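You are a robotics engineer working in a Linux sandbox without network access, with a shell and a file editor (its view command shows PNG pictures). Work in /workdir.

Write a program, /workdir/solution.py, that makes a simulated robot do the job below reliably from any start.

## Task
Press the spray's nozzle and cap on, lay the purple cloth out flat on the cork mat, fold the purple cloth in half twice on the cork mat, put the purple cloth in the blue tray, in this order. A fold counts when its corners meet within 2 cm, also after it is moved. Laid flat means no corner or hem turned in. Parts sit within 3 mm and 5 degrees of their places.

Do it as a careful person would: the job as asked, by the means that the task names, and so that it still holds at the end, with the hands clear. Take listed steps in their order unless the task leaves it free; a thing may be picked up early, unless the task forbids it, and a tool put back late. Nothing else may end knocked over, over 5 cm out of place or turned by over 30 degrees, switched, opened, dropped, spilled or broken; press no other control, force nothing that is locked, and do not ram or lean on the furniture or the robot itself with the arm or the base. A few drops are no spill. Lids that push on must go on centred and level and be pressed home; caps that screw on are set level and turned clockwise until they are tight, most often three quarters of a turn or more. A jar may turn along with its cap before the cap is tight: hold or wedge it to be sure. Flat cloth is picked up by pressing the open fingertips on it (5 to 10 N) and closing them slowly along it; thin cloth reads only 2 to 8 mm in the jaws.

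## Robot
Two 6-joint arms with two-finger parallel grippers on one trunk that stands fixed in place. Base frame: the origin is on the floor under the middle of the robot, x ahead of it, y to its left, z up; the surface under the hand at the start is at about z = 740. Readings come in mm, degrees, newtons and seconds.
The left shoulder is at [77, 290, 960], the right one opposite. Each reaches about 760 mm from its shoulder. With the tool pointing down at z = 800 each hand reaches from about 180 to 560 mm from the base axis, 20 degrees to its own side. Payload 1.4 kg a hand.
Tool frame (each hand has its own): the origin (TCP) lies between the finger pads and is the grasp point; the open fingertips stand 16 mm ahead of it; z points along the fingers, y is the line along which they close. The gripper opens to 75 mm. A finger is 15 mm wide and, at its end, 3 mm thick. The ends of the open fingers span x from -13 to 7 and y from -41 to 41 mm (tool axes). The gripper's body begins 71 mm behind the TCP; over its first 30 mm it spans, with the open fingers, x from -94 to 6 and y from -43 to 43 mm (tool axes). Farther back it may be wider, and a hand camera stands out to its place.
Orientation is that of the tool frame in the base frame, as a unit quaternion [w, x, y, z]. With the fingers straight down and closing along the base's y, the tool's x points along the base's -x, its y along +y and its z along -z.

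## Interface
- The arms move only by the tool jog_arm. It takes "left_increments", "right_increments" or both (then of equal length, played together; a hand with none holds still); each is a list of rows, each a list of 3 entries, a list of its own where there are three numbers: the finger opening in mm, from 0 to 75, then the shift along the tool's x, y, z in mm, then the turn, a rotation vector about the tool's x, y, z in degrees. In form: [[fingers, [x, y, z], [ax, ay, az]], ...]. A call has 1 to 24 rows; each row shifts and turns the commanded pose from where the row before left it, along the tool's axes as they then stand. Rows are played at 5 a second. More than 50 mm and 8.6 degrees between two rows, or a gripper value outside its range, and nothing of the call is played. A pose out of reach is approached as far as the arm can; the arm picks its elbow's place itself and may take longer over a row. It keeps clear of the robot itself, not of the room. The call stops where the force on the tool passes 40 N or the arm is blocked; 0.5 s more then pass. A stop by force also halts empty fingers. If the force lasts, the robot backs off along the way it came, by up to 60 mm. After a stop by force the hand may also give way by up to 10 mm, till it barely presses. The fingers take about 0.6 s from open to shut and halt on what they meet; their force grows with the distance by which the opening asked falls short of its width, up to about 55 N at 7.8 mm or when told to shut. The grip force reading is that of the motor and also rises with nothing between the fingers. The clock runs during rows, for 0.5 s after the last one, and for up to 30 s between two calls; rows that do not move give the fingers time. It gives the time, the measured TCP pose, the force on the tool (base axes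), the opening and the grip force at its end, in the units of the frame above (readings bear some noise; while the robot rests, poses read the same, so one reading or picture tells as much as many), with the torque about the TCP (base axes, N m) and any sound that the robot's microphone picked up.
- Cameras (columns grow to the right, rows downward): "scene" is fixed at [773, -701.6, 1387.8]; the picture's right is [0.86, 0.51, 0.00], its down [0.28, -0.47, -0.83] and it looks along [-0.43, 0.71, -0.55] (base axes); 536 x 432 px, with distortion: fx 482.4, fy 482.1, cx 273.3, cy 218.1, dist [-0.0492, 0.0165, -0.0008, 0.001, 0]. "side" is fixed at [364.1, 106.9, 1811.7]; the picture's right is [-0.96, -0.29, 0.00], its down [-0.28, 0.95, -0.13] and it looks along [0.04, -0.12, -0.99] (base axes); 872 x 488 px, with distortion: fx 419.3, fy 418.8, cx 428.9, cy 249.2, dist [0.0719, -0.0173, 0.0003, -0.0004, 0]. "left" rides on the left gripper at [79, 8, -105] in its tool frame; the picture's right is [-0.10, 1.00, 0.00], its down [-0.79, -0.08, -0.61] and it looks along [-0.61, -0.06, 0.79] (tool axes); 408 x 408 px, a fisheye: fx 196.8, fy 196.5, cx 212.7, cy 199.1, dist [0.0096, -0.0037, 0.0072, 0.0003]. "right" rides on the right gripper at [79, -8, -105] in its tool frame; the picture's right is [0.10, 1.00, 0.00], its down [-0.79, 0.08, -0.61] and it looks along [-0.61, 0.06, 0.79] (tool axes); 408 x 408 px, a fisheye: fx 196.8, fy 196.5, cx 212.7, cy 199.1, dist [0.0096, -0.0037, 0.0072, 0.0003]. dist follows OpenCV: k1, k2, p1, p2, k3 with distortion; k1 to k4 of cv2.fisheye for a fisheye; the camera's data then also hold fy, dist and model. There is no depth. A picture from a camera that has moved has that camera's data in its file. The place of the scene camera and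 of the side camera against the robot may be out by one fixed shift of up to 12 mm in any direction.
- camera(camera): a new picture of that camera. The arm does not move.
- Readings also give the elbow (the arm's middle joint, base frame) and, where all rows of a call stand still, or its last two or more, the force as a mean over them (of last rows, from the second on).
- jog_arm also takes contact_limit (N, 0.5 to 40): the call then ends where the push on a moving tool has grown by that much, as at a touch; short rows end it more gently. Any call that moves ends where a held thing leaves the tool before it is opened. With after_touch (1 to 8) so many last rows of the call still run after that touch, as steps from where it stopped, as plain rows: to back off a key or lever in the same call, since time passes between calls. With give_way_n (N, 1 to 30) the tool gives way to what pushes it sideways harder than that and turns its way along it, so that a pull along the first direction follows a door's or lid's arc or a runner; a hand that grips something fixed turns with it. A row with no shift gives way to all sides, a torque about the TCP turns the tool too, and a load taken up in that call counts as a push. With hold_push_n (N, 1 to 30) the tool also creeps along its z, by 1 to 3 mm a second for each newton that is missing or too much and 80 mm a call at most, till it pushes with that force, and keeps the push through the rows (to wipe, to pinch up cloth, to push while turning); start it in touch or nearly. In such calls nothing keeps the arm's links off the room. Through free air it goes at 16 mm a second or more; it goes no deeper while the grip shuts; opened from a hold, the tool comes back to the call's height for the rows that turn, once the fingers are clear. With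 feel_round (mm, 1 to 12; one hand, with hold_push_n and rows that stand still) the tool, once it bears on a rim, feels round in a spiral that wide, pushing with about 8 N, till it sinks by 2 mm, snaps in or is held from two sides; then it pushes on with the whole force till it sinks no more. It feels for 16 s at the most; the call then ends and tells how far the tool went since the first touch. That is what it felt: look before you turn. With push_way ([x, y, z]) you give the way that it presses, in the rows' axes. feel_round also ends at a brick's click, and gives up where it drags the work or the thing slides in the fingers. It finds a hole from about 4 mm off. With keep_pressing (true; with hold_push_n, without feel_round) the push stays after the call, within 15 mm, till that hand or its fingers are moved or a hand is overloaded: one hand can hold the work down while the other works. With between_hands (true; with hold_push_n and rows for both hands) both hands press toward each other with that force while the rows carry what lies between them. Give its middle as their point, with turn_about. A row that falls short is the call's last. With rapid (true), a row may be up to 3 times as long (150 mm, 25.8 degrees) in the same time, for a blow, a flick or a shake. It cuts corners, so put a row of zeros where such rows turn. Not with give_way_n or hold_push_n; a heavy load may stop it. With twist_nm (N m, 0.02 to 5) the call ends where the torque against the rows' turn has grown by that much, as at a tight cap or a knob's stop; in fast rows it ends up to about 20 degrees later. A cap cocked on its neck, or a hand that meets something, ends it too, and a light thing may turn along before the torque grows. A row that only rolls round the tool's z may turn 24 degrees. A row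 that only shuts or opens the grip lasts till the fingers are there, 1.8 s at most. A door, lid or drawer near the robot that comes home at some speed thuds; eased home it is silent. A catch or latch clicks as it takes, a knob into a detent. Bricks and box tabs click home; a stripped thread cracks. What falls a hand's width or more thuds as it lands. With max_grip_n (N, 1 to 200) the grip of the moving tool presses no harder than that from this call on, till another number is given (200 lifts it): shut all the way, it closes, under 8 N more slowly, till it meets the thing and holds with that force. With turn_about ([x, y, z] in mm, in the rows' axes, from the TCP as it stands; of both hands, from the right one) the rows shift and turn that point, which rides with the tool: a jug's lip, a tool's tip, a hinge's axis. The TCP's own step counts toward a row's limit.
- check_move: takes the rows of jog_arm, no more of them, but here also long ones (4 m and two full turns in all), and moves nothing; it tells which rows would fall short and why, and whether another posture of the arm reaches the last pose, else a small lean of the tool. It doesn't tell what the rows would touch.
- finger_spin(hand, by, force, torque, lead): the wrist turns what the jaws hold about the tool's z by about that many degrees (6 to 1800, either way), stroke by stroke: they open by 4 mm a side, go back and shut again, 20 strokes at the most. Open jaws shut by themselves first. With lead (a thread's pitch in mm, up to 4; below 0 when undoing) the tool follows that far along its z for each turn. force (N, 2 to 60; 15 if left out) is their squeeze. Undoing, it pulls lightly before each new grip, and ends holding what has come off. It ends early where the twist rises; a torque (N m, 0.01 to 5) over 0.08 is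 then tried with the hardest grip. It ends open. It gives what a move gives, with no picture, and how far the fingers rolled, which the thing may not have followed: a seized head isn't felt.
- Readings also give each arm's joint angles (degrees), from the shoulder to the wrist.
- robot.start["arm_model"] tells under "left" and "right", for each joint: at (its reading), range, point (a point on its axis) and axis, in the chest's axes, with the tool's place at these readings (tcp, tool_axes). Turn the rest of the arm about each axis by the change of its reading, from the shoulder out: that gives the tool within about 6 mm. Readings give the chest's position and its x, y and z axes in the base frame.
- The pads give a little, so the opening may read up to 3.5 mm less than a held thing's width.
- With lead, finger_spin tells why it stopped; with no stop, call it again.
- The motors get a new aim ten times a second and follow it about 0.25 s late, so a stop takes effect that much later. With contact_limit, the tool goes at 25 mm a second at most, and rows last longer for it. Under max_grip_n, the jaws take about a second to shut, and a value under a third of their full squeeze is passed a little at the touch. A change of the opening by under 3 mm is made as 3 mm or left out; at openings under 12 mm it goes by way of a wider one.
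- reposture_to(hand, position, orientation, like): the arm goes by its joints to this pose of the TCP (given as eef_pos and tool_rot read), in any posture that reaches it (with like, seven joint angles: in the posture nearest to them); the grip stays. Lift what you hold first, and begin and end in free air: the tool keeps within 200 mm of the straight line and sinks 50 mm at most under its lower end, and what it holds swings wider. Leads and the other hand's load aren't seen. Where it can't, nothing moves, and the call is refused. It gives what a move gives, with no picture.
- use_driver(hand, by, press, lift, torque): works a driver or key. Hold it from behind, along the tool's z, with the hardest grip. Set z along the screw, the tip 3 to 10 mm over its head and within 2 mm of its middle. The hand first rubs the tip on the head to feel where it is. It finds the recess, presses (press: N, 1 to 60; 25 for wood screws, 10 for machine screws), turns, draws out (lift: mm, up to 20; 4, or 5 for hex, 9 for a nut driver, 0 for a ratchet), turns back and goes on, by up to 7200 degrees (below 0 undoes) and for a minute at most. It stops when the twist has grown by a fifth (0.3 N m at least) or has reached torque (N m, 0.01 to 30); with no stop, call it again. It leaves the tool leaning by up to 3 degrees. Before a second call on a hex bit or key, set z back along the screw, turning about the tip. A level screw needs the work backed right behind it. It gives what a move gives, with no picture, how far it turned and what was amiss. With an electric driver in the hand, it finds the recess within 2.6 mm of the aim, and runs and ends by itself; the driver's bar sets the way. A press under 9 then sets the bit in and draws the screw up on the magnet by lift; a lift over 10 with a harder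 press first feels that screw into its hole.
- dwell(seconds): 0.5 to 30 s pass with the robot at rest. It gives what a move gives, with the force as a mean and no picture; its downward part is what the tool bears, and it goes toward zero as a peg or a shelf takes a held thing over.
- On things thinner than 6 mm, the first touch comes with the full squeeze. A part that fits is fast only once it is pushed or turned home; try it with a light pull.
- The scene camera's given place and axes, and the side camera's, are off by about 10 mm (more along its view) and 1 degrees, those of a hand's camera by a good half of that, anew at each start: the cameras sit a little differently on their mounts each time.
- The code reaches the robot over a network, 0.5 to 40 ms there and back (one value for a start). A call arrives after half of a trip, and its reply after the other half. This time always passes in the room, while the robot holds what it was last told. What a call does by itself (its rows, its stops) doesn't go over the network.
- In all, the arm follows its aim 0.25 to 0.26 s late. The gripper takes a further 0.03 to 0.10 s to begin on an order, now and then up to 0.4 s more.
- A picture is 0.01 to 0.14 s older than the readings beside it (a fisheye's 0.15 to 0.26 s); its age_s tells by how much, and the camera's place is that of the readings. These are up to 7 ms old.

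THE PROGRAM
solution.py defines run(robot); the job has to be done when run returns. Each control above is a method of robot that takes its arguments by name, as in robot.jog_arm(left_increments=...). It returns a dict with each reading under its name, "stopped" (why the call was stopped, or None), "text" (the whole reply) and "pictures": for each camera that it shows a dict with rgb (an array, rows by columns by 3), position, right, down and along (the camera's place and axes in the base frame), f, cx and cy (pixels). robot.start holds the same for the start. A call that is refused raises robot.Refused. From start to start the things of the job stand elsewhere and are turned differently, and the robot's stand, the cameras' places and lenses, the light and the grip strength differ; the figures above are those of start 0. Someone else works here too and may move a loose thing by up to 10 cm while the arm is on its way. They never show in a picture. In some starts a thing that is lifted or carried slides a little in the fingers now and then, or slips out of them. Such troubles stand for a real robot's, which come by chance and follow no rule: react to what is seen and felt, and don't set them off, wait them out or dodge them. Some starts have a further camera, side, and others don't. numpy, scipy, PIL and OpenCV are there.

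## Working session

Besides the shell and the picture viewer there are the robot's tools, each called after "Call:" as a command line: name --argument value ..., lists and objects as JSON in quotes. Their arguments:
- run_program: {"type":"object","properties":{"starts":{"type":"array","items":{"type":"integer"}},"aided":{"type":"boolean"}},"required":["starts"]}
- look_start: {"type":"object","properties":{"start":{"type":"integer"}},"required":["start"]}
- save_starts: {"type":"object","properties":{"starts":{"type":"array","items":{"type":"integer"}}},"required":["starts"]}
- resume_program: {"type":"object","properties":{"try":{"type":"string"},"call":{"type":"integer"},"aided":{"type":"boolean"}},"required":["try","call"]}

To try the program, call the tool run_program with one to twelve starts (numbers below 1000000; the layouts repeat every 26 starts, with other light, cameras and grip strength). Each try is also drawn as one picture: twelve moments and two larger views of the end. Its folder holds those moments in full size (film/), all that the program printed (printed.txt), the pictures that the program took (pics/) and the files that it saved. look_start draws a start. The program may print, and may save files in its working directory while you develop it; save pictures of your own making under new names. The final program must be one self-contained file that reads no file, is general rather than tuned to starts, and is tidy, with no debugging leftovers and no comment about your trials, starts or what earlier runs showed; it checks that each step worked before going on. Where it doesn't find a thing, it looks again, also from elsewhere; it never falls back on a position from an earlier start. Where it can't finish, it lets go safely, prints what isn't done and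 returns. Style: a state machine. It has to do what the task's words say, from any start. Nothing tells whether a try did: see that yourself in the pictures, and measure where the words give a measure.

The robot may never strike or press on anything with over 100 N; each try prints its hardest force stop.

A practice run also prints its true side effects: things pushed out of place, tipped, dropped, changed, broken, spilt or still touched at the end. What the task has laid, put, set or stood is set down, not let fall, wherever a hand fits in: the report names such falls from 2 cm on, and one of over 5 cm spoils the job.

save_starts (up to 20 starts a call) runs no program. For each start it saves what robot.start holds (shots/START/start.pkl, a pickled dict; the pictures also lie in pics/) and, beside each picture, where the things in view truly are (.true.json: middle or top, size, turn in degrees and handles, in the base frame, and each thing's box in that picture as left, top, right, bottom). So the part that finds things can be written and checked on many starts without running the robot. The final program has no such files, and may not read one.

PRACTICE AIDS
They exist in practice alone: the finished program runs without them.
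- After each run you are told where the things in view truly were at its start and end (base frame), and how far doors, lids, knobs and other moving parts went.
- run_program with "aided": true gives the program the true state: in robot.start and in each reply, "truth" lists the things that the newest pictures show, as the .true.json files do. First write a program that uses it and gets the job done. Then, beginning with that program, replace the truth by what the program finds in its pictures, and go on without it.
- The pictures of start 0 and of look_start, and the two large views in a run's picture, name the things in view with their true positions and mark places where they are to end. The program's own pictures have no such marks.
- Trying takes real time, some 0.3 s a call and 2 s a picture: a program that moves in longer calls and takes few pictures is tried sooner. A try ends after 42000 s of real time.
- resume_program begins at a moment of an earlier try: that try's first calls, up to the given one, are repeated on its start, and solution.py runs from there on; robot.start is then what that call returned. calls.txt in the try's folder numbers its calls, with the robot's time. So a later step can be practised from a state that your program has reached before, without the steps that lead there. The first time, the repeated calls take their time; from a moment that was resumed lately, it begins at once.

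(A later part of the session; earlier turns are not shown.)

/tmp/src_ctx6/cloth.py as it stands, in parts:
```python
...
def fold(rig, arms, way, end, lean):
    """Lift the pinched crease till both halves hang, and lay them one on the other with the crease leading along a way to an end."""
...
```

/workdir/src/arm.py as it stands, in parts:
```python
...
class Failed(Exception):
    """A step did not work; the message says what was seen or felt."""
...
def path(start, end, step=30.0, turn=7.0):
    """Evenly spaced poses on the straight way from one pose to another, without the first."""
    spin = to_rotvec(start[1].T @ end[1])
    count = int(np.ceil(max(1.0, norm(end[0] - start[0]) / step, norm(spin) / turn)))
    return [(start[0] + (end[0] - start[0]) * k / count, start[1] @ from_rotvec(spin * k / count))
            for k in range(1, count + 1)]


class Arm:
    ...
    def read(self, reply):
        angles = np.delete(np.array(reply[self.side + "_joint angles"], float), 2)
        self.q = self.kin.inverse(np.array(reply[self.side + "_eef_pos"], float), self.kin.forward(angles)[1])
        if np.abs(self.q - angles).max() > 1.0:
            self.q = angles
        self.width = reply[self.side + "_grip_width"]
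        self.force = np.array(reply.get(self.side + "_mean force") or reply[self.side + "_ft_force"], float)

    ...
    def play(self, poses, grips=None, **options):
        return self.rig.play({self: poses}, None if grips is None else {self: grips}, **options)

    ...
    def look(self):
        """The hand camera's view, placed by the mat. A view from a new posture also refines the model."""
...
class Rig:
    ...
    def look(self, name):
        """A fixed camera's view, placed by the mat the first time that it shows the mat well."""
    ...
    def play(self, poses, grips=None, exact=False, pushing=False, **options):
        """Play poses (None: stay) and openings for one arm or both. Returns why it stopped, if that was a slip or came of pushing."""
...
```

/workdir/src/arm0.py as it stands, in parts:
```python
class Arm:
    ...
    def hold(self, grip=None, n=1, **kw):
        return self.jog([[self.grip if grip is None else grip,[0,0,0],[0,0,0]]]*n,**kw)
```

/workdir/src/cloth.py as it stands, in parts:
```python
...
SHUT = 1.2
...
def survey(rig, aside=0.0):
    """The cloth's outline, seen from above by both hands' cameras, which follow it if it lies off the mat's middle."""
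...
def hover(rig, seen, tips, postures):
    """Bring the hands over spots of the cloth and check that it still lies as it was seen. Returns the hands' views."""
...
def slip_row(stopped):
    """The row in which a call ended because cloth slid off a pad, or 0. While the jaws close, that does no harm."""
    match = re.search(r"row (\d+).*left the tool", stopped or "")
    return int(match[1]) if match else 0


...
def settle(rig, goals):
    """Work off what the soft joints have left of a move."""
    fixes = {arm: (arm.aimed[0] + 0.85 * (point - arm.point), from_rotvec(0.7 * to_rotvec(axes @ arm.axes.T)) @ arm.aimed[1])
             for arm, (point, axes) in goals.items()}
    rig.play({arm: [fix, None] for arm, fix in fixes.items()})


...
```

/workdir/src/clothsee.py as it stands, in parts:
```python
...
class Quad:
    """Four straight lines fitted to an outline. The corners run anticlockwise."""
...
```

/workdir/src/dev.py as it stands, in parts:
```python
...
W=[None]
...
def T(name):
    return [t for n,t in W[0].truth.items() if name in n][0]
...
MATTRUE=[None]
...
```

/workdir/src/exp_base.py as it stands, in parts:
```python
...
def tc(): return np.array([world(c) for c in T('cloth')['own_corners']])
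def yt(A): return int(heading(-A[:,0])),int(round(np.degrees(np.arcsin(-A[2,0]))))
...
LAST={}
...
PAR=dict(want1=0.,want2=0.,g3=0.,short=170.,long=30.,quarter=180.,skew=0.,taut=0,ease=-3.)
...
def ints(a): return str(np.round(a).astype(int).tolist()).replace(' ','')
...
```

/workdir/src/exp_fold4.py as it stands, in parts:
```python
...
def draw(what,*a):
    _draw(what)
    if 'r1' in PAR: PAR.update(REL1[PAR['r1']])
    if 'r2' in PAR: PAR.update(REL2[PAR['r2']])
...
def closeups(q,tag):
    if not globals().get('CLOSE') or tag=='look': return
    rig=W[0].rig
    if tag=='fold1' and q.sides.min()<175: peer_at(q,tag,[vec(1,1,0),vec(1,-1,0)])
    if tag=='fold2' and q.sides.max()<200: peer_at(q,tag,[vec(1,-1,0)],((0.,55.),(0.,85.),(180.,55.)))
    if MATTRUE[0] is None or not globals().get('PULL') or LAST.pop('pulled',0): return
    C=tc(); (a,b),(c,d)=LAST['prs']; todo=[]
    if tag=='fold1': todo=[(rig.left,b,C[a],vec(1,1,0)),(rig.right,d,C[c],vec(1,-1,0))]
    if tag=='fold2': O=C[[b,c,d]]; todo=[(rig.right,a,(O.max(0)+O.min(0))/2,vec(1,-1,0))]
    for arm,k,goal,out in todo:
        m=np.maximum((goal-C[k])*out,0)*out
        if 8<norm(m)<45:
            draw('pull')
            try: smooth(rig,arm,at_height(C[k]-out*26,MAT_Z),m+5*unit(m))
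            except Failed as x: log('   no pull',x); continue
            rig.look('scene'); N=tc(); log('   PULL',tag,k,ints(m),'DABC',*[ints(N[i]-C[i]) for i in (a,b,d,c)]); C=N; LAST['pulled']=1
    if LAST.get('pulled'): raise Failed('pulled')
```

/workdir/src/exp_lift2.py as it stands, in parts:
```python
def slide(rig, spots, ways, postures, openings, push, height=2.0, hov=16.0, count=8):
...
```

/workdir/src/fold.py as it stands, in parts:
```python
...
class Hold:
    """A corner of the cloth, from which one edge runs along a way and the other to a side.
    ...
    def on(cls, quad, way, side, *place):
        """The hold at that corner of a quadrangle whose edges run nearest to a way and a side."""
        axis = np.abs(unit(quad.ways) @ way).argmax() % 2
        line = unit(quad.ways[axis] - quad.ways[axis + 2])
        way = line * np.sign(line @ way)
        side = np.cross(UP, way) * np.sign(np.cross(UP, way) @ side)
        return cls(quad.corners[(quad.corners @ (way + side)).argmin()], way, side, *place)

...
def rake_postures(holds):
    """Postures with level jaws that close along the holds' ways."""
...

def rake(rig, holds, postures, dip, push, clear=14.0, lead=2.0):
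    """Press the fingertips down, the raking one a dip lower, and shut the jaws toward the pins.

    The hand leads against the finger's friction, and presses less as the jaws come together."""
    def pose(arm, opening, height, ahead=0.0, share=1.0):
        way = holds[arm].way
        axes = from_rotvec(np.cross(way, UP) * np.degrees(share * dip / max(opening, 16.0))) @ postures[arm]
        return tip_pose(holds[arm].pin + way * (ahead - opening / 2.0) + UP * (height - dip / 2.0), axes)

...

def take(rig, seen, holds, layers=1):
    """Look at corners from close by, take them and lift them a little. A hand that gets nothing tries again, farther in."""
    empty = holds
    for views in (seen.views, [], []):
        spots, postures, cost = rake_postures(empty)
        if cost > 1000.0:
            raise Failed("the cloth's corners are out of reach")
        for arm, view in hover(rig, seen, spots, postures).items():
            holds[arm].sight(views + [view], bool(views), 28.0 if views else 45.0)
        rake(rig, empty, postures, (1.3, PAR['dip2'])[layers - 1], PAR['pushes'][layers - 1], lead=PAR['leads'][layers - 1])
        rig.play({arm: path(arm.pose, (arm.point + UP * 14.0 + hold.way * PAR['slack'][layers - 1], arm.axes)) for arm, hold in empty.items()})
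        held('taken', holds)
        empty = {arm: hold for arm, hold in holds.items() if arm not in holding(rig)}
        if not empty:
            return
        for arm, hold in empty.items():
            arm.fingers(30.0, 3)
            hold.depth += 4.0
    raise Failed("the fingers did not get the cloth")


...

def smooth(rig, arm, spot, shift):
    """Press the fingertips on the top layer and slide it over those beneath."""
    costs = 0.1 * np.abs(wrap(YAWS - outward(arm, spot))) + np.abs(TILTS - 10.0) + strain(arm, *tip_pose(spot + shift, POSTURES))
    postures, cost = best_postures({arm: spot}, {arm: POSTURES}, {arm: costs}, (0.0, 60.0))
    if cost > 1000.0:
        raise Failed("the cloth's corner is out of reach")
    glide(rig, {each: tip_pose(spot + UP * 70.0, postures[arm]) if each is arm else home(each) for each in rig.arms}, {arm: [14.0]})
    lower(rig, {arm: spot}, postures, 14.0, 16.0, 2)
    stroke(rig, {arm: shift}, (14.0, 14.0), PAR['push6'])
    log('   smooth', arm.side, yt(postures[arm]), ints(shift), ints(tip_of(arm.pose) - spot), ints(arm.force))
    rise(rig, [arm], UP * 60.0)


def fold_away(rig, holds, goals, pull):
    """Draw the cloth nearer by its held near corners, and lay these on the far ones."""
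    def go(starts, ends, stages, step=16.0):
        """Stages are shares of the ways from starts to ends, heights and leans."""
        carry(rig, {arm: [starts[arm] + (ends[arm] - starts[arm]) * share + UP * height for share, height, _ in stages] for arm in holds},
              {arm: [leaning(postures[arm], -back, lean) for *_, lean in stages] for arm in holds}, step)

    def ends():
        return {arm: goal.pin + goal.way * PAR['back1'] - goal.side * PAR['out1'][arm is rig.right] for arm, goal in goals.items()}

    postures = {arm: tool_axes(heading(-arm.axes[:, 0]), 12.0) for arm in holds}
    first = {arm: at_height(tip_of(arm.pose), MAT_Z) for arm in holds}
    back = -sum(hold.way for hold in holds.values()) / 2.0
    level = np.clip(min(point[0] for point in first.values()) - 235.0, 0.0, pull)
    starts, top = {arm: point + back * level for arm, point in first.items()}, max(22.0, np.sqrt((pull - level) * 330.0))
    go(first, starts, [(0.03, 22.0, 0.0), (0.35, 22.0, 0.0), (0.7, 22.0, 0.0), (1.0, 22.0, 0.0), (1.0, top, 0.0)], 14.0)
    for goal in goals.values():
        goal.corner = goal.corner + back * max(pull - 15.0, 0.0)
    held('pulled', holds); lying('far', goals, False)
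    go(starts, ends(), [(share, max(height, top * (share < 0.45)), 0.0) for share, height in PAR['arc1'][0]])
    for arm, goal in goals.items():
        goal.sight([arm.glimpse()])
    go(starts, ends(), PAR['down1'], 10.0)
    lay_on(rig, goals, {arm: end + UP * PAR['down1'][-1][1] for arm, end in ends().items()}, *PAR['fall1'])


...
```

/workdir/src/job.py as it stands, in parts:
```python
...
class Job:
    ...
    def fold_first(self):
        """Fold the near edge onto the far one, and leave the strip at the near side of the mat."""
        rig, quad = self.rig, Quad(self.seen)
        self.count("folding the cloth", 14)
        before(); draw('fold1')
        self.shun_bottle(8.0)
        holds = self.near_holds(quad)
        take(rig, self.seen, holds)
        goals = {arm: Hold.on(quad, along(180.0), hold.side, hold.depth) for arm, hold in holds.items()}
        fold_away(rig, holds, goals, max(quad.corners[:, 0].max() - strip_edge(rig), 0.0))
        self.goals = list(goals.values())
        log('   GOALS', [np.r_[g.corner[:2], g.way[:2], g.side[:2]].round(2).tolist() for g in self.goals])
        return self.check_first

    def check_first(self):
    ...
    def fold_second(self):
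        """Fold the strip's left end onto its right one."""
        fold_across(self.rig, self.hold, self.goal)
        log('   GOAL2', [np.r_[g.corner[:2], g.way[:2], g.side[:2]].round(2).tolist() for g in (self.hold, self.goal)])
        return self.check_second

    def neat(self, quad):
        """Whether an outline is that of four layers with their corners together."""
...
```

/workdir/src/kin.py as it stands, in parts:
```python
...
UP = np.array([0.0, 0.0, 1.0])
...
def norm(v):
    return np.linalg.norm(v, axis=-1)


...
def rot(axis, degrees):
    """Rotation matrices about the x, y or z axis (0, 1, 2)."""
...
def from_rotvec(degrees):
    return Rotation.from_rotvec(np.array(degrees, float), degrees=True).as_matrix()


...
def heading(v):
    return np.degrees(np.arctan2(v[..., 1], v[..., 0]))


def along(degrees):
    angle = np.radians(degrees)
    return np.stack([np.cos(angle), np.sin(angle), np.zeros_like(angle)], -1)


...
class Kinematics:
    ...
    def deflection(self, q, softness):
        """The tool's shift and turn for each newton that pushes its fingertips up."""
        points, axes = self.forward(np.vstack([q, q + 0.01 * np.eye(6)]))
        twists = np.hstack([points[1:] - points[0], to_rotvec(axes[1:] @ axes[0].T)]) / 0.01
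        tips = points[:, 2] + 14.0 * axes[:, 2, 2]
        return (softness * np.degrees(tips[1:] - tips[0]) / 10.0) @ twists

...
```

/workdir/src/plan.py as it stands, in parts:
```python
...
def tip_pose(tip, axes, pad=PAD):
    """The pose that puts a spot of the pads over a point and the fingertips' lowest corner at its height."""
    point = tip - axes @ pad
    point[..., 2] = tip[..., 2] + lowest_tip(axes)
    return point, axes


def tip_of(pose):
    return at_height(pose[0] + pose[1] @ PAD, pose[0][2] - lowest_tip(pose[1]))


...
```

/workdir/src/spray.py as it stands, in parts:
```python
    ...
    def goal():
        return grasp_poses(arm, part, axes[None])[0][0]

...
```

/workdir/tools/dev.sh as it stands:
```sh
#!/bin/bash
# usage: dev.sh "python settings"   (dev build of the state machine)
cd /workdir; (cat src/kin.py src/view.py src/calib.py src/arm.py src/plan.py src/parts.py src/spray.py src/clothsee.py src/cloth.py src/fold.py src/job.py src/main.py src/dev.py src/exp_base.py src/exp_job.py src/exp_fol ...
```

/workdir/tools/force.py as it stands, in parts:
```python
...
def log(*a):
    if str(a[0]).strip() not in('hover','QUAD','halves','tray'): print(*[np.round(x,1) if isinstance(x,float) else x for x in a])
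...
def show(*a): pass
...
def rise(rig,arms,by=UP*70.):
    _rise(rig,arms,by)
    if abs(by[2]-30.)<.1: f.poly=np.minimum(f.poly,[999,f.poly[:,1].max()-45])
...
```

```bash
cd /workdir; cp src/fold.py src/fold_ctx22.py; cp src/job.py src/job_ctx22.py; python3 - <<'E'
import re
s=open('src/fold.py').read()
a=s.index('def rake(rig'); b=s.index('def take(rig')
s=s[:a]+'''def slide(rig, holds, postures, openings, push, clear, dip=0.0, lead=0.0):
    """Press the fingertips down from a clear height, one on each pin, and slide the other, a dip lower, through openings.

    The hand leads against the finger's friction, and presses less where the jaws are nearly shut."""
    def pose(arm, opening, height, ahead=0.0, share=1.0):
        way = holds[arm].way
        axes = from_rotvec(np.cross(way, UP) * np.degrees(share * dip / max(opening, 16.0))) @ postures[arm]
        return tip_pose(holds[arm].pin + way * (ahead - opening / 2.0) + UP * (height - dip / 2.0), axes)

    def command(arm, goal, force):
        give = arm.kin.deflection(arm.q, arm.LINK_GIVE + arm.MOTOR_GIVE) * -force
        (point, axes), (aim, aim_axes) = hovers[arm], arm.aimed
        return goal[0] + aim - point + give[:3], from_rotvec(give[3:]) @ aim_axes @ axes.T @ goal[1]

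    hovers = {arm: pose(arm, openings[0], clear) for arm in holds}
    rig.play({arm: path(arm.aimed, hovers[arm], 15.0) + [None] for arm in holds}, dict.fromkeys(holds, openings[:1]))
    for _ in range(2):
        settle(rig, hovers)
    rows = [(openings[0], height, 0.0, 1.0, 0.0) for height in np.arange(clear - 7.0, 3.0, -7.0)]
    rows += [(openings[0], 2.0, 0.0, 1.0, push * share) for share in (0.0, 0.5, 1.0, 1.0, 1.0)]
    for k, opening in enumerate(openings[1:]):
        share = np.interp(opening, (4.0, 16.0), (0.25, 1.0))
        rows.append((opening, 2.0, lead * min(k + 1, 3) * share, share, push * share))
    rows += rows[-1:] * 3
    poses, done = {arm: [command(arm, pose(arm, *row[:4]), row[4]) for row in rows] for arm in holds}, 0
    while done < len(rows):
        done += slip_row(rig.play({arm: poses[arm][done:] for arm in holds}, dict.fromkeys(holds, [row[0] for row in rows[done:]]),
                                  exact=True, max_grip_n=200.0)) or len(rows)
    log('   rake' if openings[-1] == SHUT else '   iron', [(arm.side[0], h.depth, yt(postures[arm]), ints(rot(2, -heading(h.way)) @ (tip_of(arm.pose) - h.pin)), arm.width, round(arm.force[2])) for arm, h in holds.items()])


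def iron(rig, seen, holds, clear):
    """Pin a crease down at its corners, and stroke the top layer away from there."""
    holds = {arm: Hold(hold.corner, -hold.way, hold.side, -hold.depth, hold.inset) for arm, hold in holds.items()}
    spots, postures, cost = rake_postures(holds)
    if cost > 1000.0:
        raise Failed("the crease is out of reach")
    hover(rig, seen, spots, postures)
    pile('unironed')
    slide(rig, holds, postures, np.linspace(*PAR['wipe'], 8), PAR['push6'], clear, 0.0, PAR['lead6'])
    pile('pressed')
    rise(rig, list(holds), UP * 60.0)
    pile('ironed')


'''+s[b:]
s=s.replace("rake(rig, empty, postures, (1.3, PAR['dip2'])[layers - 1], PAR['pushes'][layers - 1], lead=PAR['leads'][layers - 1])",
 "openings = np.linspace(max(hold.depth for hold in empty.values()) + Hold.OUTSIDE, SHUT, 10)\n        slide(rig, empty, postures, openings, PAR['pushes'][layers - 1], 14.0, (1.3, PAR['dip2'])[layers - 1], PAR['leads'][layers - 1])")
a=s.index('def smooth(rig'); b=s.index('def fold_away')
s=s[:a]+s[b:]
open('src/fold.py','w').write(s)
s=open('src/job.py').read()
s=s.replace("""        self.goals = list(goals.values())
        log('   GOALS', [np.r_[g.corner[:2], g.way[:2], g.side[:2]].round(2).tolist() for g in self.goals])
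        return self.check_first
""","""        log('   GOALS', [np.r_[g.corner[:2], g.way[:2], g.side[:2]].round(2).tolist() for g in goals.values()])
        return self.iron_first

    def iron_first(self):
        self.seen = survey(self.rig)
        quad = Quad(self.seen)
        show(self.seen, quad, 'fold1'); draw('iron1')
        iron(self.rig, self.seen, {arm: Hold.on(quad, along(0.0), along(-90.0 * arm.kin.sign), *PAR['pin1']) for arm in self.rig.arms}, 28.0)
        return self.check_first
""")
s=s.replace("""        return self.check_second

    def neat""","""        return self.iron_second

    def iron_second(self):
        self.seen = survey(self.rig)
        quad = Quad(self.seen)
        show(self.seen, quad, 'fold2'); draw('iron2')
        iron(self.rig, self.seen, {self.left: Hold.on(quad, along(-90.0), along(180.0), *PAR['pin2'])}, 42.0)
        return self.check_second

    def neat""")
open('src/job.py','w').write(s)
s=open('src/exp_fold4.py').read()
a=s.index("    if MATTRUE[0] is None or not globals().get('PULL')")
s=s[:a]+'''PAR.update(wipe=(10.,72.),push6=8.,lead6=-1.,pin1=(7.,24.),pin2=(9.,24.),out2=3.,depth2=20.,short=190,quarter=220,long=60)
def pile(tag):
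    if MATTRUE[0] is None: return
    W[0].rig.look('scene').tag=tag; C=tc(); (a,b),(c,d)=LAST['prs']; C=C[[a,b,d,c]]; two=norm(C[0]-C[3])<150
    log('    PILE',tag,'top',int(T('cloth')['top_z']-743),*(['DAB-C',*[ints(p-C[3]) for p in C[:3]],'C',ints(C[3]),'max',int(norm(C[:,None]-C).max())] if two else ['A-D',ints(C[1]-C[0]),'B-C',ints(C[2]-C[3]),'DC',ints(C[0]),ints(C[3])]))
'''
open('src/exp_fold4.py','w').write(s)
E
cat tools/force.py | head -40; echo "NOSPRAY=1;TMAX=2000;NOREC=1;STOP=('stow_cloth','open_square','open_strip');FORCE='iron_first'" > /tmp/fl; tools/dev.sh "$(cat /tmp/fl)"; tools/py tools/force.py 0,1,2,3 iron_first stripy 2>&1 | tail -20 | cut -c1-200;  tools/py tools/force.py 0,1,2,3 iron_second quarter 2>&1 | tail -20 | cut -c1-200
```

```text
# usage: force.py layout state flat|strip|stripx|quarter [PAR overrides]  : one state against the fake robot
exec(open('/workdir/tools/fake.py').read())
import sys
print=builtins.print
def log(*a):
    if str(a[0]).strip() not in('hover','QUAD','halves','tray'): print(*[np.round(x,1) if isinstance(x,float) else x for x in a])
def rel(tag,arms,way,wish): print('   ',tag,int(angle_between(arms[0].axes,wish)),end='')
def show(*a): pass
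def spy(t): pass
def mark(*a): pass
def rect(c,hx,hy,yaw=0): return (np.array([[hx,hy],[-hx,hy],[-hx,-hy],[hx,-hy]])@rot(2,yaw)[:2,:2].T+c[:2])
_held=held
def held(t,holds):
    _held(t,holds)
    if t=='pulled': f.poly=f.poly+[-(max(f.poly[:,0].max()+m[0]-max(m[0]-30.,PAR['far']),0)-12),0]
    if t=='lifted': pass
_rise=rise
def rise(rig,arms,by=UP*70.):
    _rise(rig,arms,by)
    if abs(by[2]-30.)<.1: f.poly=np.minimum(f.poly,[999,f.poly[:,1].max()-45])
if len(sys.argv)>4: PAR.update(eval(sys.argv[4]))
for n in map(int,sys.argv[1].split(',')):
    f,job=make(n,[[0,0]]*4); rig=job.rig; m=rig.mat.centre; print('=====',n,m)
    f.poly=dict(flat=rect(work_place(rig)-m,148,148,2),strip=rect(np.clip(vec(460.,-70.,743.)-m,[-8,10,0],[8,10,0]),148,73,-28),s52=rect(vec(452.,-27.,743.)-m,148,73,-28),stripy=rect(vec(max(m[0]-18,PAR['far'])-74-m[0],work_place(rig)[1]-m[1],0),74,146,1),stripx=rect(vec(-25,0,0),148,73,-2),
      quarter=rect(vec(max(m[0]-18,PAR['far'])-74-m[0],work_place(rig)[1]-m[1]-73,0),73,73,0))[sys.argv[3]]
    job.rig.tray=Tray(m+[195,330,0],0.); job.seen=survey(rig); job.held_last=[c.point for c in job.seen.corners if (c.point-job.seen.centre)[0]*int(os.environ.get('HELD',0))>0]; [step(getattr(job,n)) for n in sys.argv[2].split(',')]
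===== 0 [438. -20. 743.]
   iron [('l', -7.0, (-88, 12), '[-36,-2,-1]', 72.0, 0), ('r', -7.0, (91, 12), '[-36,2,-1]', 72.0, 0)]
>> iron_first -> check_first cpu 1.3
===== 1 [538. -70. 743.]
   iron [('l', -7.0, (-88, 12), '[-35,-2,-2]', 72.0, 0), ('r', -7.0, (91, 12), '[-35,1,-2]', 72.0, 0)]
>> iron_first -> check_first cpu 1.2
===== 2 [388. -20. 743.]
   iron [('l', -7.0, (-88, 12), '[-36,-2,-1]', 72.0, 0), ('r', -7.0, (91, 10), '[-36,1,-1]', 72.0, 0)]
>> iron_first -> check_first cpu 1.2
===== 3 [488. -20. 743.]
   iron [('l', -7.0, (-88, 12), '[-36,-2,-1]', 72.0, 0), ('r', -7.0, (91, 12), '[-36,2,-1]', 72.0, 0)]
>> iron_first -> check_first cpu 1.1
===== 0 [438. -20. 743.]
   iron [('l', -9.0, (0, 12), '[-36,3,-4]', 72.0, 0)]
>> iron_second -> check_second cpu 0.9
===== 1 [538. -70. 743.]
   FAKE out of reach left [481.6 -85.2 752.5] -2.6
   iron [('l', -9.0, (0, 25), '[-32,10,-8]', 72.0, 0)]
>> iron_second -> check_second cpu 1.0
===== 2 [388. -20. 743.]
   iron [('l', -9.0, (0, 12), '[-36,3,-4]', 72.0, 0)]
>> iron_second -> check_second cpu 1.0
===== 3 [488. -20. 743.]
   iron [('l', -9.0, (0, 12), '[-36,4,-5]', 72.0, 0)]
>> iron_second -> check_second cpu 1.0
```

Call:
resume_program --try "116_start45" --call 226 --aided true

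```text
start 45: the program ran to its end; ended at 369 s after 75 calls; force stops 0; side effects: none; picture: runs/120_start45/film.png
truly, at the start (base frame, mm): screen spray bottle middle [672.0, -320.0, 797.0], turned -100.0 degrees; black spray nozzle middle [499.0, -357.0, 748.0], turned 77.0 degrees; teal spray cap middle [400.0, -345.0, 753.0], turned -159.0 degrees; purple cloth middle [443.0, 279.0, 760.0], its own corners [[512.0, 337.0, 746.0], [509.0, 250.0, 741.0], [369.0, 229.0, 741.0], [363.0, 367.0, 741.0]], 28% lying open; cork mat top [488.0, -70.0, 743.0], turned -90.0 degrees; blue tray top [683.0, 260.0, 744.0], turned -90.0 degrees; new display middle [441.0, -456.0, 755.0], turned -90.0 degrees; steel display retainer middle [508.0, -607.0, 775.0], turned -90.0 degrees; cracked display middle [508.0, -607.0, 775.0], turned -90.0 degrees; small parts board middle [513.0, -456.0, 746.0], turned -90.0 degrees; blue keypad cover middle [508.0, -633.0, 777.0], turned -90.0 degrees
truly, at the end (base frame, mm): screen spray bottle middle [672.0, -320.0, 797.0], turned -100.0 degrees; black spray nozzle middle [499.0, -357.0, 748.0], turned 77.0 degrees; teal spray cap middle [400.0, -345.0, 753.0], turned -159.0 degrees; purple cloth middle [424.0, -119.0, 749.0], its own corners [[474.0, -185.0, 749.0], [500.0, -204.0, 747.0], [466.0, -204.0, 750.0], [449.0, -192.0, 744.0]], 30% lying open; cork mat top [488.0, -70.0, 743.0], turned -90.0 degrees; blue tray top [683.0, 262.0, 744.0], turned -90.0 degrees; new display middle [441.0, -456.0, 755.0], turned -90.0 degrees; small parts board middle [513.0, -456.0, 746.0], turned -90.0 degrees; blue tray middle [683.0, 262.0, 755.0], turned -90.0 degrees
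```

```bash
cd /workdir; cut -c1-200 runs/120_start45/dev.txt | grep -v -E "hover|GOAL"
```

```text
[231] STATE iron_first 293.9
[236]    QUAD fold1 area 0.51 sides [157.8 293.1 148.7 297.4] gaps [ 3.5 11.9  7.   4.8] wob 9.8
[236]    TRUE fold1 0.51 top 762.0 sides [ 15. 285.  21. 290.] z [ 1.  1. 19.  1.]
[236]    MISS1 [[0,1],[3,2]] ['[-14,5,0]', '[-10,-1,-18]']
[243]     PILE unironed top 19 A-D [14,-5,0] B-C [10,1,18] DC [474,107,744] [455,-182,744]
[247]    iron [('l', -7.0, (-93, 12), '[-11,-2,5]', 71.4, 18), ('r', -7.0, (86, 12), '[9,3,7]', 70.4, 30)]
[248]     PILE pressed top 27 A-D [16,-6,0] B-C [10,1,18] DC [490,103,744] [465,-185,744]
[250]     PILE ironed top 33 A-D [16,-6,0] B-C [10,1,18] DC [490,103,744] [465,-185,744]
[250] STATE check_first 311.9
[255]    QUAD fold1 area 0.48 sides [162.  292.8 127.4 298.2] gaps [10.4  9.9  5.7  8.1] wob 8.0
[255]    TRUE fold1 0.48 top 776.0 sides [ 17. 284.  21. 289.] z [ 1.  1. 19.  1.]
[255]    MISS1 [[0,1],[3,2]] ['[-16,6,0]', '[-10,-1,-18]']
[255] STATE take_end 316.5
[255]    corner [0,9] 2:[3,5,19] 3:[1,15,1]
[259]    corner [2,-1] 0:[0,17,1] 1:[4,0,1]
[263]    rake [('r', 20.0, (-6, 33), '[-1,-3,0]', 2.2, 6)]
[265]     taken r w2.2 (-6, 32, -2) 0:[-3,-4,3] 1:[-13,-32,13]
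[270]     far r w2.2 (-6, 32, -2) 2:[7,16,19] 3:[6,25,1]
[270]    under 0.0 0.8
[271]     lifted r w2.2 (-6, 32, -2) 0:[-3,-5,3] 1:[-8,-32,16]
[271] STATE fold_second 334.5
[271]    lean 40.0
[274]     arc w1.8 1 0:[-5,-6,-1] 1:[-14,-24,20] 2:[27,-17,-11] 3:[24,5,-16] | 0:[34,5,16] 1:[43,-14,37] 2:[2,-6,6] 3:[5,16,1]
[276]     down r w1.8 (-17, 13, 40) 0:[33,10,16] 1:[49,-6,34] 2:[2,-5,7] 3:[5,16,1]
[279]     laid r w17.8 (-8, 16, 7) 0:[24,-4,9] 1:[14,-38,6] 2:[2,-5,7] 3:[5,16,1]
[279] STATE iron_second 347.6
[284]    QUAD fold2 area 0.29 sides [189.1 147.6 170.3 140.9] gaps [ 9.5 10.9  9.4  4.5] wob 9.0
[284]    TRUE fold2 0.3 top 772.0 sides [35. 35. 22. 28.] z [9. 6. 7. 1.]
[284]    MISS2 fold2 max 54 first ['[-32,14,3]', '[-20,6,-6]'] second ['[-22,-16,-8]', '[-34,-8,1]']
[289]     PILE unironed top 29 DAB-C [22,16,8] [54,2,5] [20,-6,6] C [465,-181,744] max 54
[293]    iron [('l', -9.0, (0, 20), '[-30,-3,1]', 71.5, 10)]
[294]     PILE pressed top 26 DAB-C [25,8,5] [52,-11,3] [17,-12,6] C [456,-196,744] max 53
[296]     PILE ironed top 26 DAB-C [25,7,5] [51,-12,3] [17,-12,6] C [456,-196,744] max 52
[296] STATE check_second 365.3
[301]    QUAD fold2 area 0.29 sides [191.6 142.4 166.2 146.9] gaps [11.1 12.3 14.   7.7] wob 12.9
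[301]    TRUE fold2 0.3 top 769.0 sides [32. 34. 22. 26.] z [6. 4. 7. 1.]
[301]    MISS2 fold2 max 52 first ['[-26,19,2]', '[-17,12,-6]'] second ['[-25,-7,-5]', '[-34,0,3]']
[301] END 369.4 {'finding the mat': 1, 'finding the tray': 1, 'laying the cloth flat': 4, 'folding the cloth': 1, "taking the folded cloth's end": 1}
```

```bash
cd /workdir; sed -i "s/PAR\['push6'\], clear, 0.0, PAR\['lead6'\]/PAR['push6'], clear, PAR['dip6'], PAR['lead6']/" src/fold.py; cat >> src/exp_fold4.py <<'E'
PAR.update(dip6=-4.,wipe=(16.,72.),lead6=0.,push6=6.)
E
echo "NOSPRAY=1;TMAX=2000;NOREC=1;STOP=('check_first','stow_cloth','open_square','open_strip');FORCE='iron_first';TAG='i1';VARIANTS=[dict(dip6=-4.),dict(dip6=0.,wipe=(8.,8.),pin1=(4.,14.))]" > /tmp/fl; tools/dev.sh "$(cat /tmp/fl)"
```

```text
(no output)
```

Call:
resume_program --try "116_start45" --call 226 --aided true

```text
start 45: the program ran to its end; ended at 312 s after 24 calls; force stops 0; side effects: none; picture: runs/121_start45/film.png
truly, at the start (base frame, mm): screen spray bottle middle [672.0, -320.0, 797.0], turned -100.0 degrees; black spray nozzle middle [499.0, -357.0, 748.0], turned 77.0 degrees; teal spray cap middle [400.0, -345.0, 753.0], turned -159.0 degrees; purple cloth middle [443.0, 279.0, 760.0], its own corners [[512.0, 337.0, 746.0], [509.0, 250.0, 741.0], [369.0, 229.0, 741.0], [363.0, 367.0, 741.0]], 28% lying open; cork mat top [488.0, -70.0, 743.0], turned -90.0 degrees; blue tray top [683.0, 260.0, 744.0], turned -90.0 degrees; new display middle [441.0, -456.0, 755.0], turned -90.0 degrees; steel display retainer middle [508.0, -607.0, 775.0], turned -90.0 degrees; cracked display middle [508.0, -607.0, 775.0], turned -90.0 degrees; small parts board middle [513.0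, -456.0, 746.0], turned -90.0 degrees; blue keypad cover middle [508.0, -633.0, 777.0], turned -90.0 degrees
truly, at the end (base frame, mm): screen spray bottle middle [672.0, -320.0, 797.0], turned -100.0 degrees; black spray nozzle middle [499.0, -357.0, 748.0], turned 77.0 degrees; teal spray cap middle [400.0, -345.0, 753.0], turned -159.0 degrees; purple cloth middle [403.0, -30.0, 746.0], its own corners [[469.0, 111.0, 744.0], [483.0, 106.0, 744.0], [460.0, -176.0, 761.0], [448.0, -178.0, 744.0]], 51% lying open; cork mat top [488.0, -70.0, 743.0], turned -90.0 degrees; blue tray top [683.0, 262.0, 744.0], turned -90.0 degrees; new display middle [441.0, -456.0, 755.0], turned -90.0 degrees; small parts board middle [513.0, -456.0, 746.0], turned -90.0 degrees; blue tray middle [683.0, 262.0, 755.0], turned -90.0 degrees
```

Call:
resume_program --try "116_start45" --call 226 --aided true

```text
start 45: the program ran to its end; ended at 312 s after 24 calls; force stops 0; side effects: none; picture: runs/122_start45/film.png
truly, at the start (base frame, mm): screen spray bottle middle [672.0, -320.0, 797.0], turned -100.0 degrees; black spray nozzle middle [499.0, -357.0, 748.0], turned 77.0 degrees; teal spray cap middle [400.0, -345.0, 753.0], turned -159.0 degrees; purple cloth middle [443.0, 279.0, 760.0], its own corners [[512.0, 337.0, 746.0], [509.0, 250.0, 741.0], [369.0, 229.0, 741.0], [363.0, 367.0, 741.0]], 28% lying open; cork mat top [488.0, -70.0, 743.0], turned -90.0 degrees; blue tray top [683.0, 260.0, 744.0], turned -90.0 degrees; new display middle [441.0, -456.0, 755.0], turned -90.0 degrees; steel display retainer middle [508.0, -607.0, 775.0], turned -90.0 degrees; cracked display middle [508.0, -607.0, 775.0], turned -90.0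 degrees; small parts board middle [513.0, -456.0, 746.0], turned -90.0 degrees; blue keypad cover middle [508.0, -633.0, 777.0], turned -90.0 degrees
truly, at the end (base frame, mm): screen spray bottle middle [672.0, -320.0, 797.0], turned -100.0 degrees; black spray nozzle middle [499.0, -357.0, 748.0], turned 77.0 degrees; teal spray cap middle [400.0, -345.0, 753.0], turned -159.0 degrees; purple cloth middle [402.0, -30.0, 746.0], its own corners [[469.0, 111.0, 744.0], [483.0, 106.0, 744.0], [458.0, -177.0, 762.0], [448.0, -178.0, 744.0]], 52% lying open; cork mat top [488.0, -70.0, 743.0], turned -90.0 degrees; blue tray top [683.0, 262.0, 744.0], turned -90.0 degrees; new display middle [441.0, -456.0, 755.0], turned -90.0 degrees; small parts board middle [513.0, -456.0, 746.0], turned -90.0 degrees; blue tray middle [683.0, 262.0, 755.0], turned -90.0 degrees
```

```bash
cd /workdir; cat runs/12[12]_start45/dev.txt | cut -c1-200 | grep -E "PILE|iron |VAR|FAIL"
```

```text
[226] VARIANT {'dip6': -4.0}
[243]     PILE unironed top 19 A-D [14,-5,0] B-C [10,1,18] DC [474,107,744] [455,-182,744]
[247]    iron [('l', -7.0, (-93, 12), '[-35,0,3]', 72.3, 4), ('r', -7.0, (86, 12), '[-34,1,3]', 71.4, 10)]
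[248]     PILE pressed top 18 A-D [14,-5,0] B-C [12,2,17] DC [474,107,744] [455,-182,744]
[250]     PILE ironed top 18 A-D [14,-5,0] B-C [12,2,17] DC [474,107,744] [455,-182,744]
[226] VARIANT {'dip6': 0.0, 'wipe': (8.0, 8.0), 'pin1': (4.0, 14.0)}
[243]     PILE unironed top 19 A-D [14,-5,0] B-C [10,1,18] DC [474,107,744] [455,-182,744]
[247]    iron [('l', -4.0, (-93, 12), '[-2,-1,1]', 7.0, 7), ('r', -4.0, (86, 12), '[-3,-1,2]', 8.0, 11)]
[248]     PILE pressed top 19 A-D [14,-5,0] B-C [10,1,18] DC [474,107,744] [455,-182,744]
[250]     PILE ironed top 19 A-D [14,-5,0] B-C [10,1,18] DC [474,107,744] [455,-182,744]
```

```bash
cd /workdir; for d in runs/089_* runs/093_* runs/094_*; do awk -v d=$d '/STATE take_end/{on=1} /STATE (fold_second|recover|look_at)/{on=0} on&&/corner \[|rake|taken|lifted/{sub(/^\[[0-9]*\] */,""); print substr(d,6),$0}' $d/dev.txt; done | cut -c1-130 | grep -v "corner.*[0-9]:.*zzz" | head -90; grep -n -A14 "def curl\|def pre" src/fold_ctx15.py | head -40
```

```text
093_start0 corner [2,0] 0:[2,3,10] 3:[1,28,1]
093_start0 corner [3,3] 1:[9,3,10] 2:[-6,35,4]
093_start0 rake [('r', 20.0, (0, 28), '[-8,1,1]', 1.9, 7)]
093_start0 taken r w1.7 (-2, 29, 0) 1:[-1,-9,5] 2:[-16,21,-4]
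093_start0 lifted r w1.7 (-2, 29, 1) 1:[-2,-9,6] 2:[-24,22,-33]
093_start11 corner [-1,2] 0:[2,4,4] 3:[0,2,1]
093_start11 corner [0,2] 1:[8,2,6] 2:[-1,8,4]
093_start11 rake [('r', 20.0, (0, 22), '[-5,2,-1]', 1.9, 7)]
093_start11 taken r w1.9 (-1, 23, -1) 1:[-1,-4,11] 2:[-16,-9,-4]
093_start11 lifted r w1.9 (-1, 23, -2) 1:[-1,-3,10] 2:[-28,-12,-32]
093_start11 corner [0,0] 1:[-5,-4,10] 2:[-5,2,3]
093_start11 rake [('r', 24.0, (0, 20), '[-2,-2,-1]', 7.0, 6)]
093_start11 taken r w7.0 (0, 20, -2) 1:[-3,-11,18] 2:[0,-11,-8]
093_start11 lifted r w7.0 (0, 20, -2) 1:[-5,-10,18] 2:[-25,-18,-33]
093_start11 corner [0,0] 1:[-1,-10,16] 2:[0,-1,1]
093_start11 rake [('r', 28.0, (0, 20), '[-2,-1,0]', 4.2, 6)]
093_start11 taken r w4.2 (0, 20, -2) 1:[-3,-21,20] 2:[-3,-12,0]
093_start11 lifted r w4.2 (0, 20, -2) 1:[-4,-21,19] 2:[-3,-12,-1]
093_start13 corner [4,-1] 2:[4,4,14] 3:[3,10,10]
093_start13 corner [0,-4] 0:[1,1,4] 1:[-1,7,4]
093_start13 rake [('r', 20.0, (1, 15), '[-3,0,2]', 2.6, 7)]
093_start13 taken r w2.6 (1, 15, -2) 0:[-1,-14,14] 1:[-2,-1,-2]
093_start13 lifted r w2.6 (0, 15, -2) 0:[-3,-13,14] 1:[-3,-1,-2]
093_start6 corner [0,4] 0:[3,6,6] 1:[4,1,6]
093_start6 corner [0,3] 2:[2,3,9] 3:[7,3,9]
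093_start6 rake [('r', 20.0, (1, 20), '[-5,2,1]', 2.6, 9)]
093_start6 taken r w2.6 (0, 21, -1) 2:[-2,-1,6] 3:[-2,-4,14]
093_start6 lifted r w2.6 (0, 21, -1) 2:[-2,-1,7] 3:[-2,-4,15]
094_start10 corner [0,2] 1:[4,18,1] 2:[4,7,9]
094_start10 corner [0,6] 0:[-1,19,1] 3:[4,0,1]
094_start10 rake [('r', 23.0, (-3, 40), '[1,1,0]', 2.3, 3)]
094_start10 taken r w2.3 (-1, 40, -3) 0:[-21,5,-9] 3:[-3,-12,-1]
094_start10 lifted r w2.3 (-1, 41, -2) 0:[-29,6,-39] 3:[-3,-12,-1]
094_start10 corner [0,0] 0:[0,15,1] 3:[2,-5,1]
094_start10 rake [('r', 25.0, (-3, 40), '[2,1,0]', 1.8, 2)]
094_start10 taken r w1.8 (-1, 41, -2) 0:[-25,4,-12] 3:[-2,-11,26]
094_start10 lifted r w1.8 (-2, 41, -2) 0:[-32,3,-44] 3:[-2,-12,27]
094_start10 corner [0,0] 0:[-2,13,1] 3:[-7,-10,8]
094_start10 rake [('r', 27.0, (-3, 40), '[-1,2,-1]', 3.6, 4)]
094_start10 taken r w2.3 (-1, 41, -2) 0:[-2,-3,13] 3:[-2,-23,31]
094_start10 lifted r w2.3 (-2, 41, -2) 0:[-2,-3,13] 3:[-1,-22,31]
094_start13 corner [0,0] 0:[1,4,6] 1:[4,2,8]
094_start13 corner [1,-1] 2:[1,4,10] 3:[3,2,1]
094_start13 rake [('r', 23.0, (0, 22), '[-6,4,3]', 3.8, 7)]
094_start13 taken r w2.0 (0, 24, -1) 2:[-2,-3,15] 3:[-11,-12,-13]
094_start13 lifted r w2.0 (-1, 24, 0) 2:[-3,-4,15] 3:[-23,-9,-44]
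094_start13 corner [0,0] 2:[-7,2,13] 3:[0,-4,1]
094_start13 rake [('r', 25.0, (0, 22), '[-5,-1,1]', 3.2, 7)]
094_start13 taken r w3.2 (0, 23, -1) 2:[-3,-14,30] 3:[-11,-11,-3]
094_start13 lifted r w3.2 (0, 23, -1) 2:[-2,-15,30] 3:[-12,-11,-2]
094_start16 corner [4,-6] 1:[2,4,11] 2:[-3,12,5]
094_start16 corner [2,-3] 0:[2,3,7] 3:[0,5,1]
094_start16 rake [('r', 20.0, (0, 35), '[-2,3,1]', 2.3, 5)]
094_start16 taken r w2.3 (1, 36, -1) 0:[-2,-10,6] 3:[-11,-13,-9]
094_start16 lifted r w2.3 (1, 37, -1) 0:[-2,-10,6] 3:[-21,-11,-38]
094_start16 corner [0,0] 0:[7,-6,13] 3:[2,-4,3]
094_start16 rake [('r', 22.0, (0, 35), '[-1,2,1]', 2.5, 4)]
094_start16 taken r w2.5 (2, 36, -2) 0:[-4,-12,23] 3:[-14,-4,-6]
094_start16 lifted r w2.5 (1, 37, -2) 0:[-3,-12,24] 3:[-14,-5,-6]
094_start6 corner [0,6] 2:[1,2,1] 3:[3,10,1]
094_start6 corner [2,8] 0:[-1,9,1] 1:[13,-2,4]
094_start6 rake [('r', 23.0, (3, 20), '[-6,4,2]', 1.8, 7)]
094_start6 taken r w1.8 (2, 21, -1) 0:[-19,1,-10] 1:[-2,-6,19]
094_start6 lifted r w1.8 (1, 22, -1) 0:[-27,2,-39] 1:[-2,-6,19]
094_start6 corner [-1,1] 0:[-3,6,1] 1:[-9,-6,2]
094_start6 rake [('r', 25.0, (3, 18), '[-12,4,2]', 2.3, 7)]
094_start6 taken r w2.3 (2, 19, 0) 0:[-10,-4,-10] 1:[-13,-12,-8]
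094_start6 lifted r w2.3 (2, 19, 0) 0:[-21,-8,-38] 1:[-10,-12,-11]
094_start6 corner [0,-1] 0:[-3,4,1] 1:[7,5,2]
094_start6 rake [('r', 27.0, (3, 18), '[-5,1,2]', 3.6, 9)]
094_start6 taken r w3.6 (2, 18, -1) 0:[-2,-9,-2] 1:[-3,-12,6]
094_start6 lifted r w3.6 (2, 18, -1) 0:[-2,-9,-2] 1:[-3,-12,6]
094_start9 corner [2,-2] 1:[5,7,9] 2:[4,1,3]
094_start9 corner [-1,3] 0:[3,7,9] 3:[0,2,1]
094_start9 rake [('r', 20.0, (0, 33), '[-3,-1,2]', 1.6, 6)]
094_start9 taken r w1.6 (1, 33, -2) 0:[-2,-6,3] 3:[-16,-14,-11]
094_start9 lifted r w1.6 (0, 33, -1) 0:[-2,-6,3] 3:[-20,-13,-40]
094_start9 corner [0,0] 0:[7,1,13] 3:[-1,0,1]
094_start9 rake [('r', 22.0, (0, 33), '[-3,3,1]', 2.3, 6)]
094_start9 taken r w2.3 (2, 34, -2) 0:[-3,-12,19] 3:[-2,-9,-2]
094_start9 lifted r w2.3 (1, 34, -2) 0:[-3,-12,18] 3:[-2,-9,-2]
```

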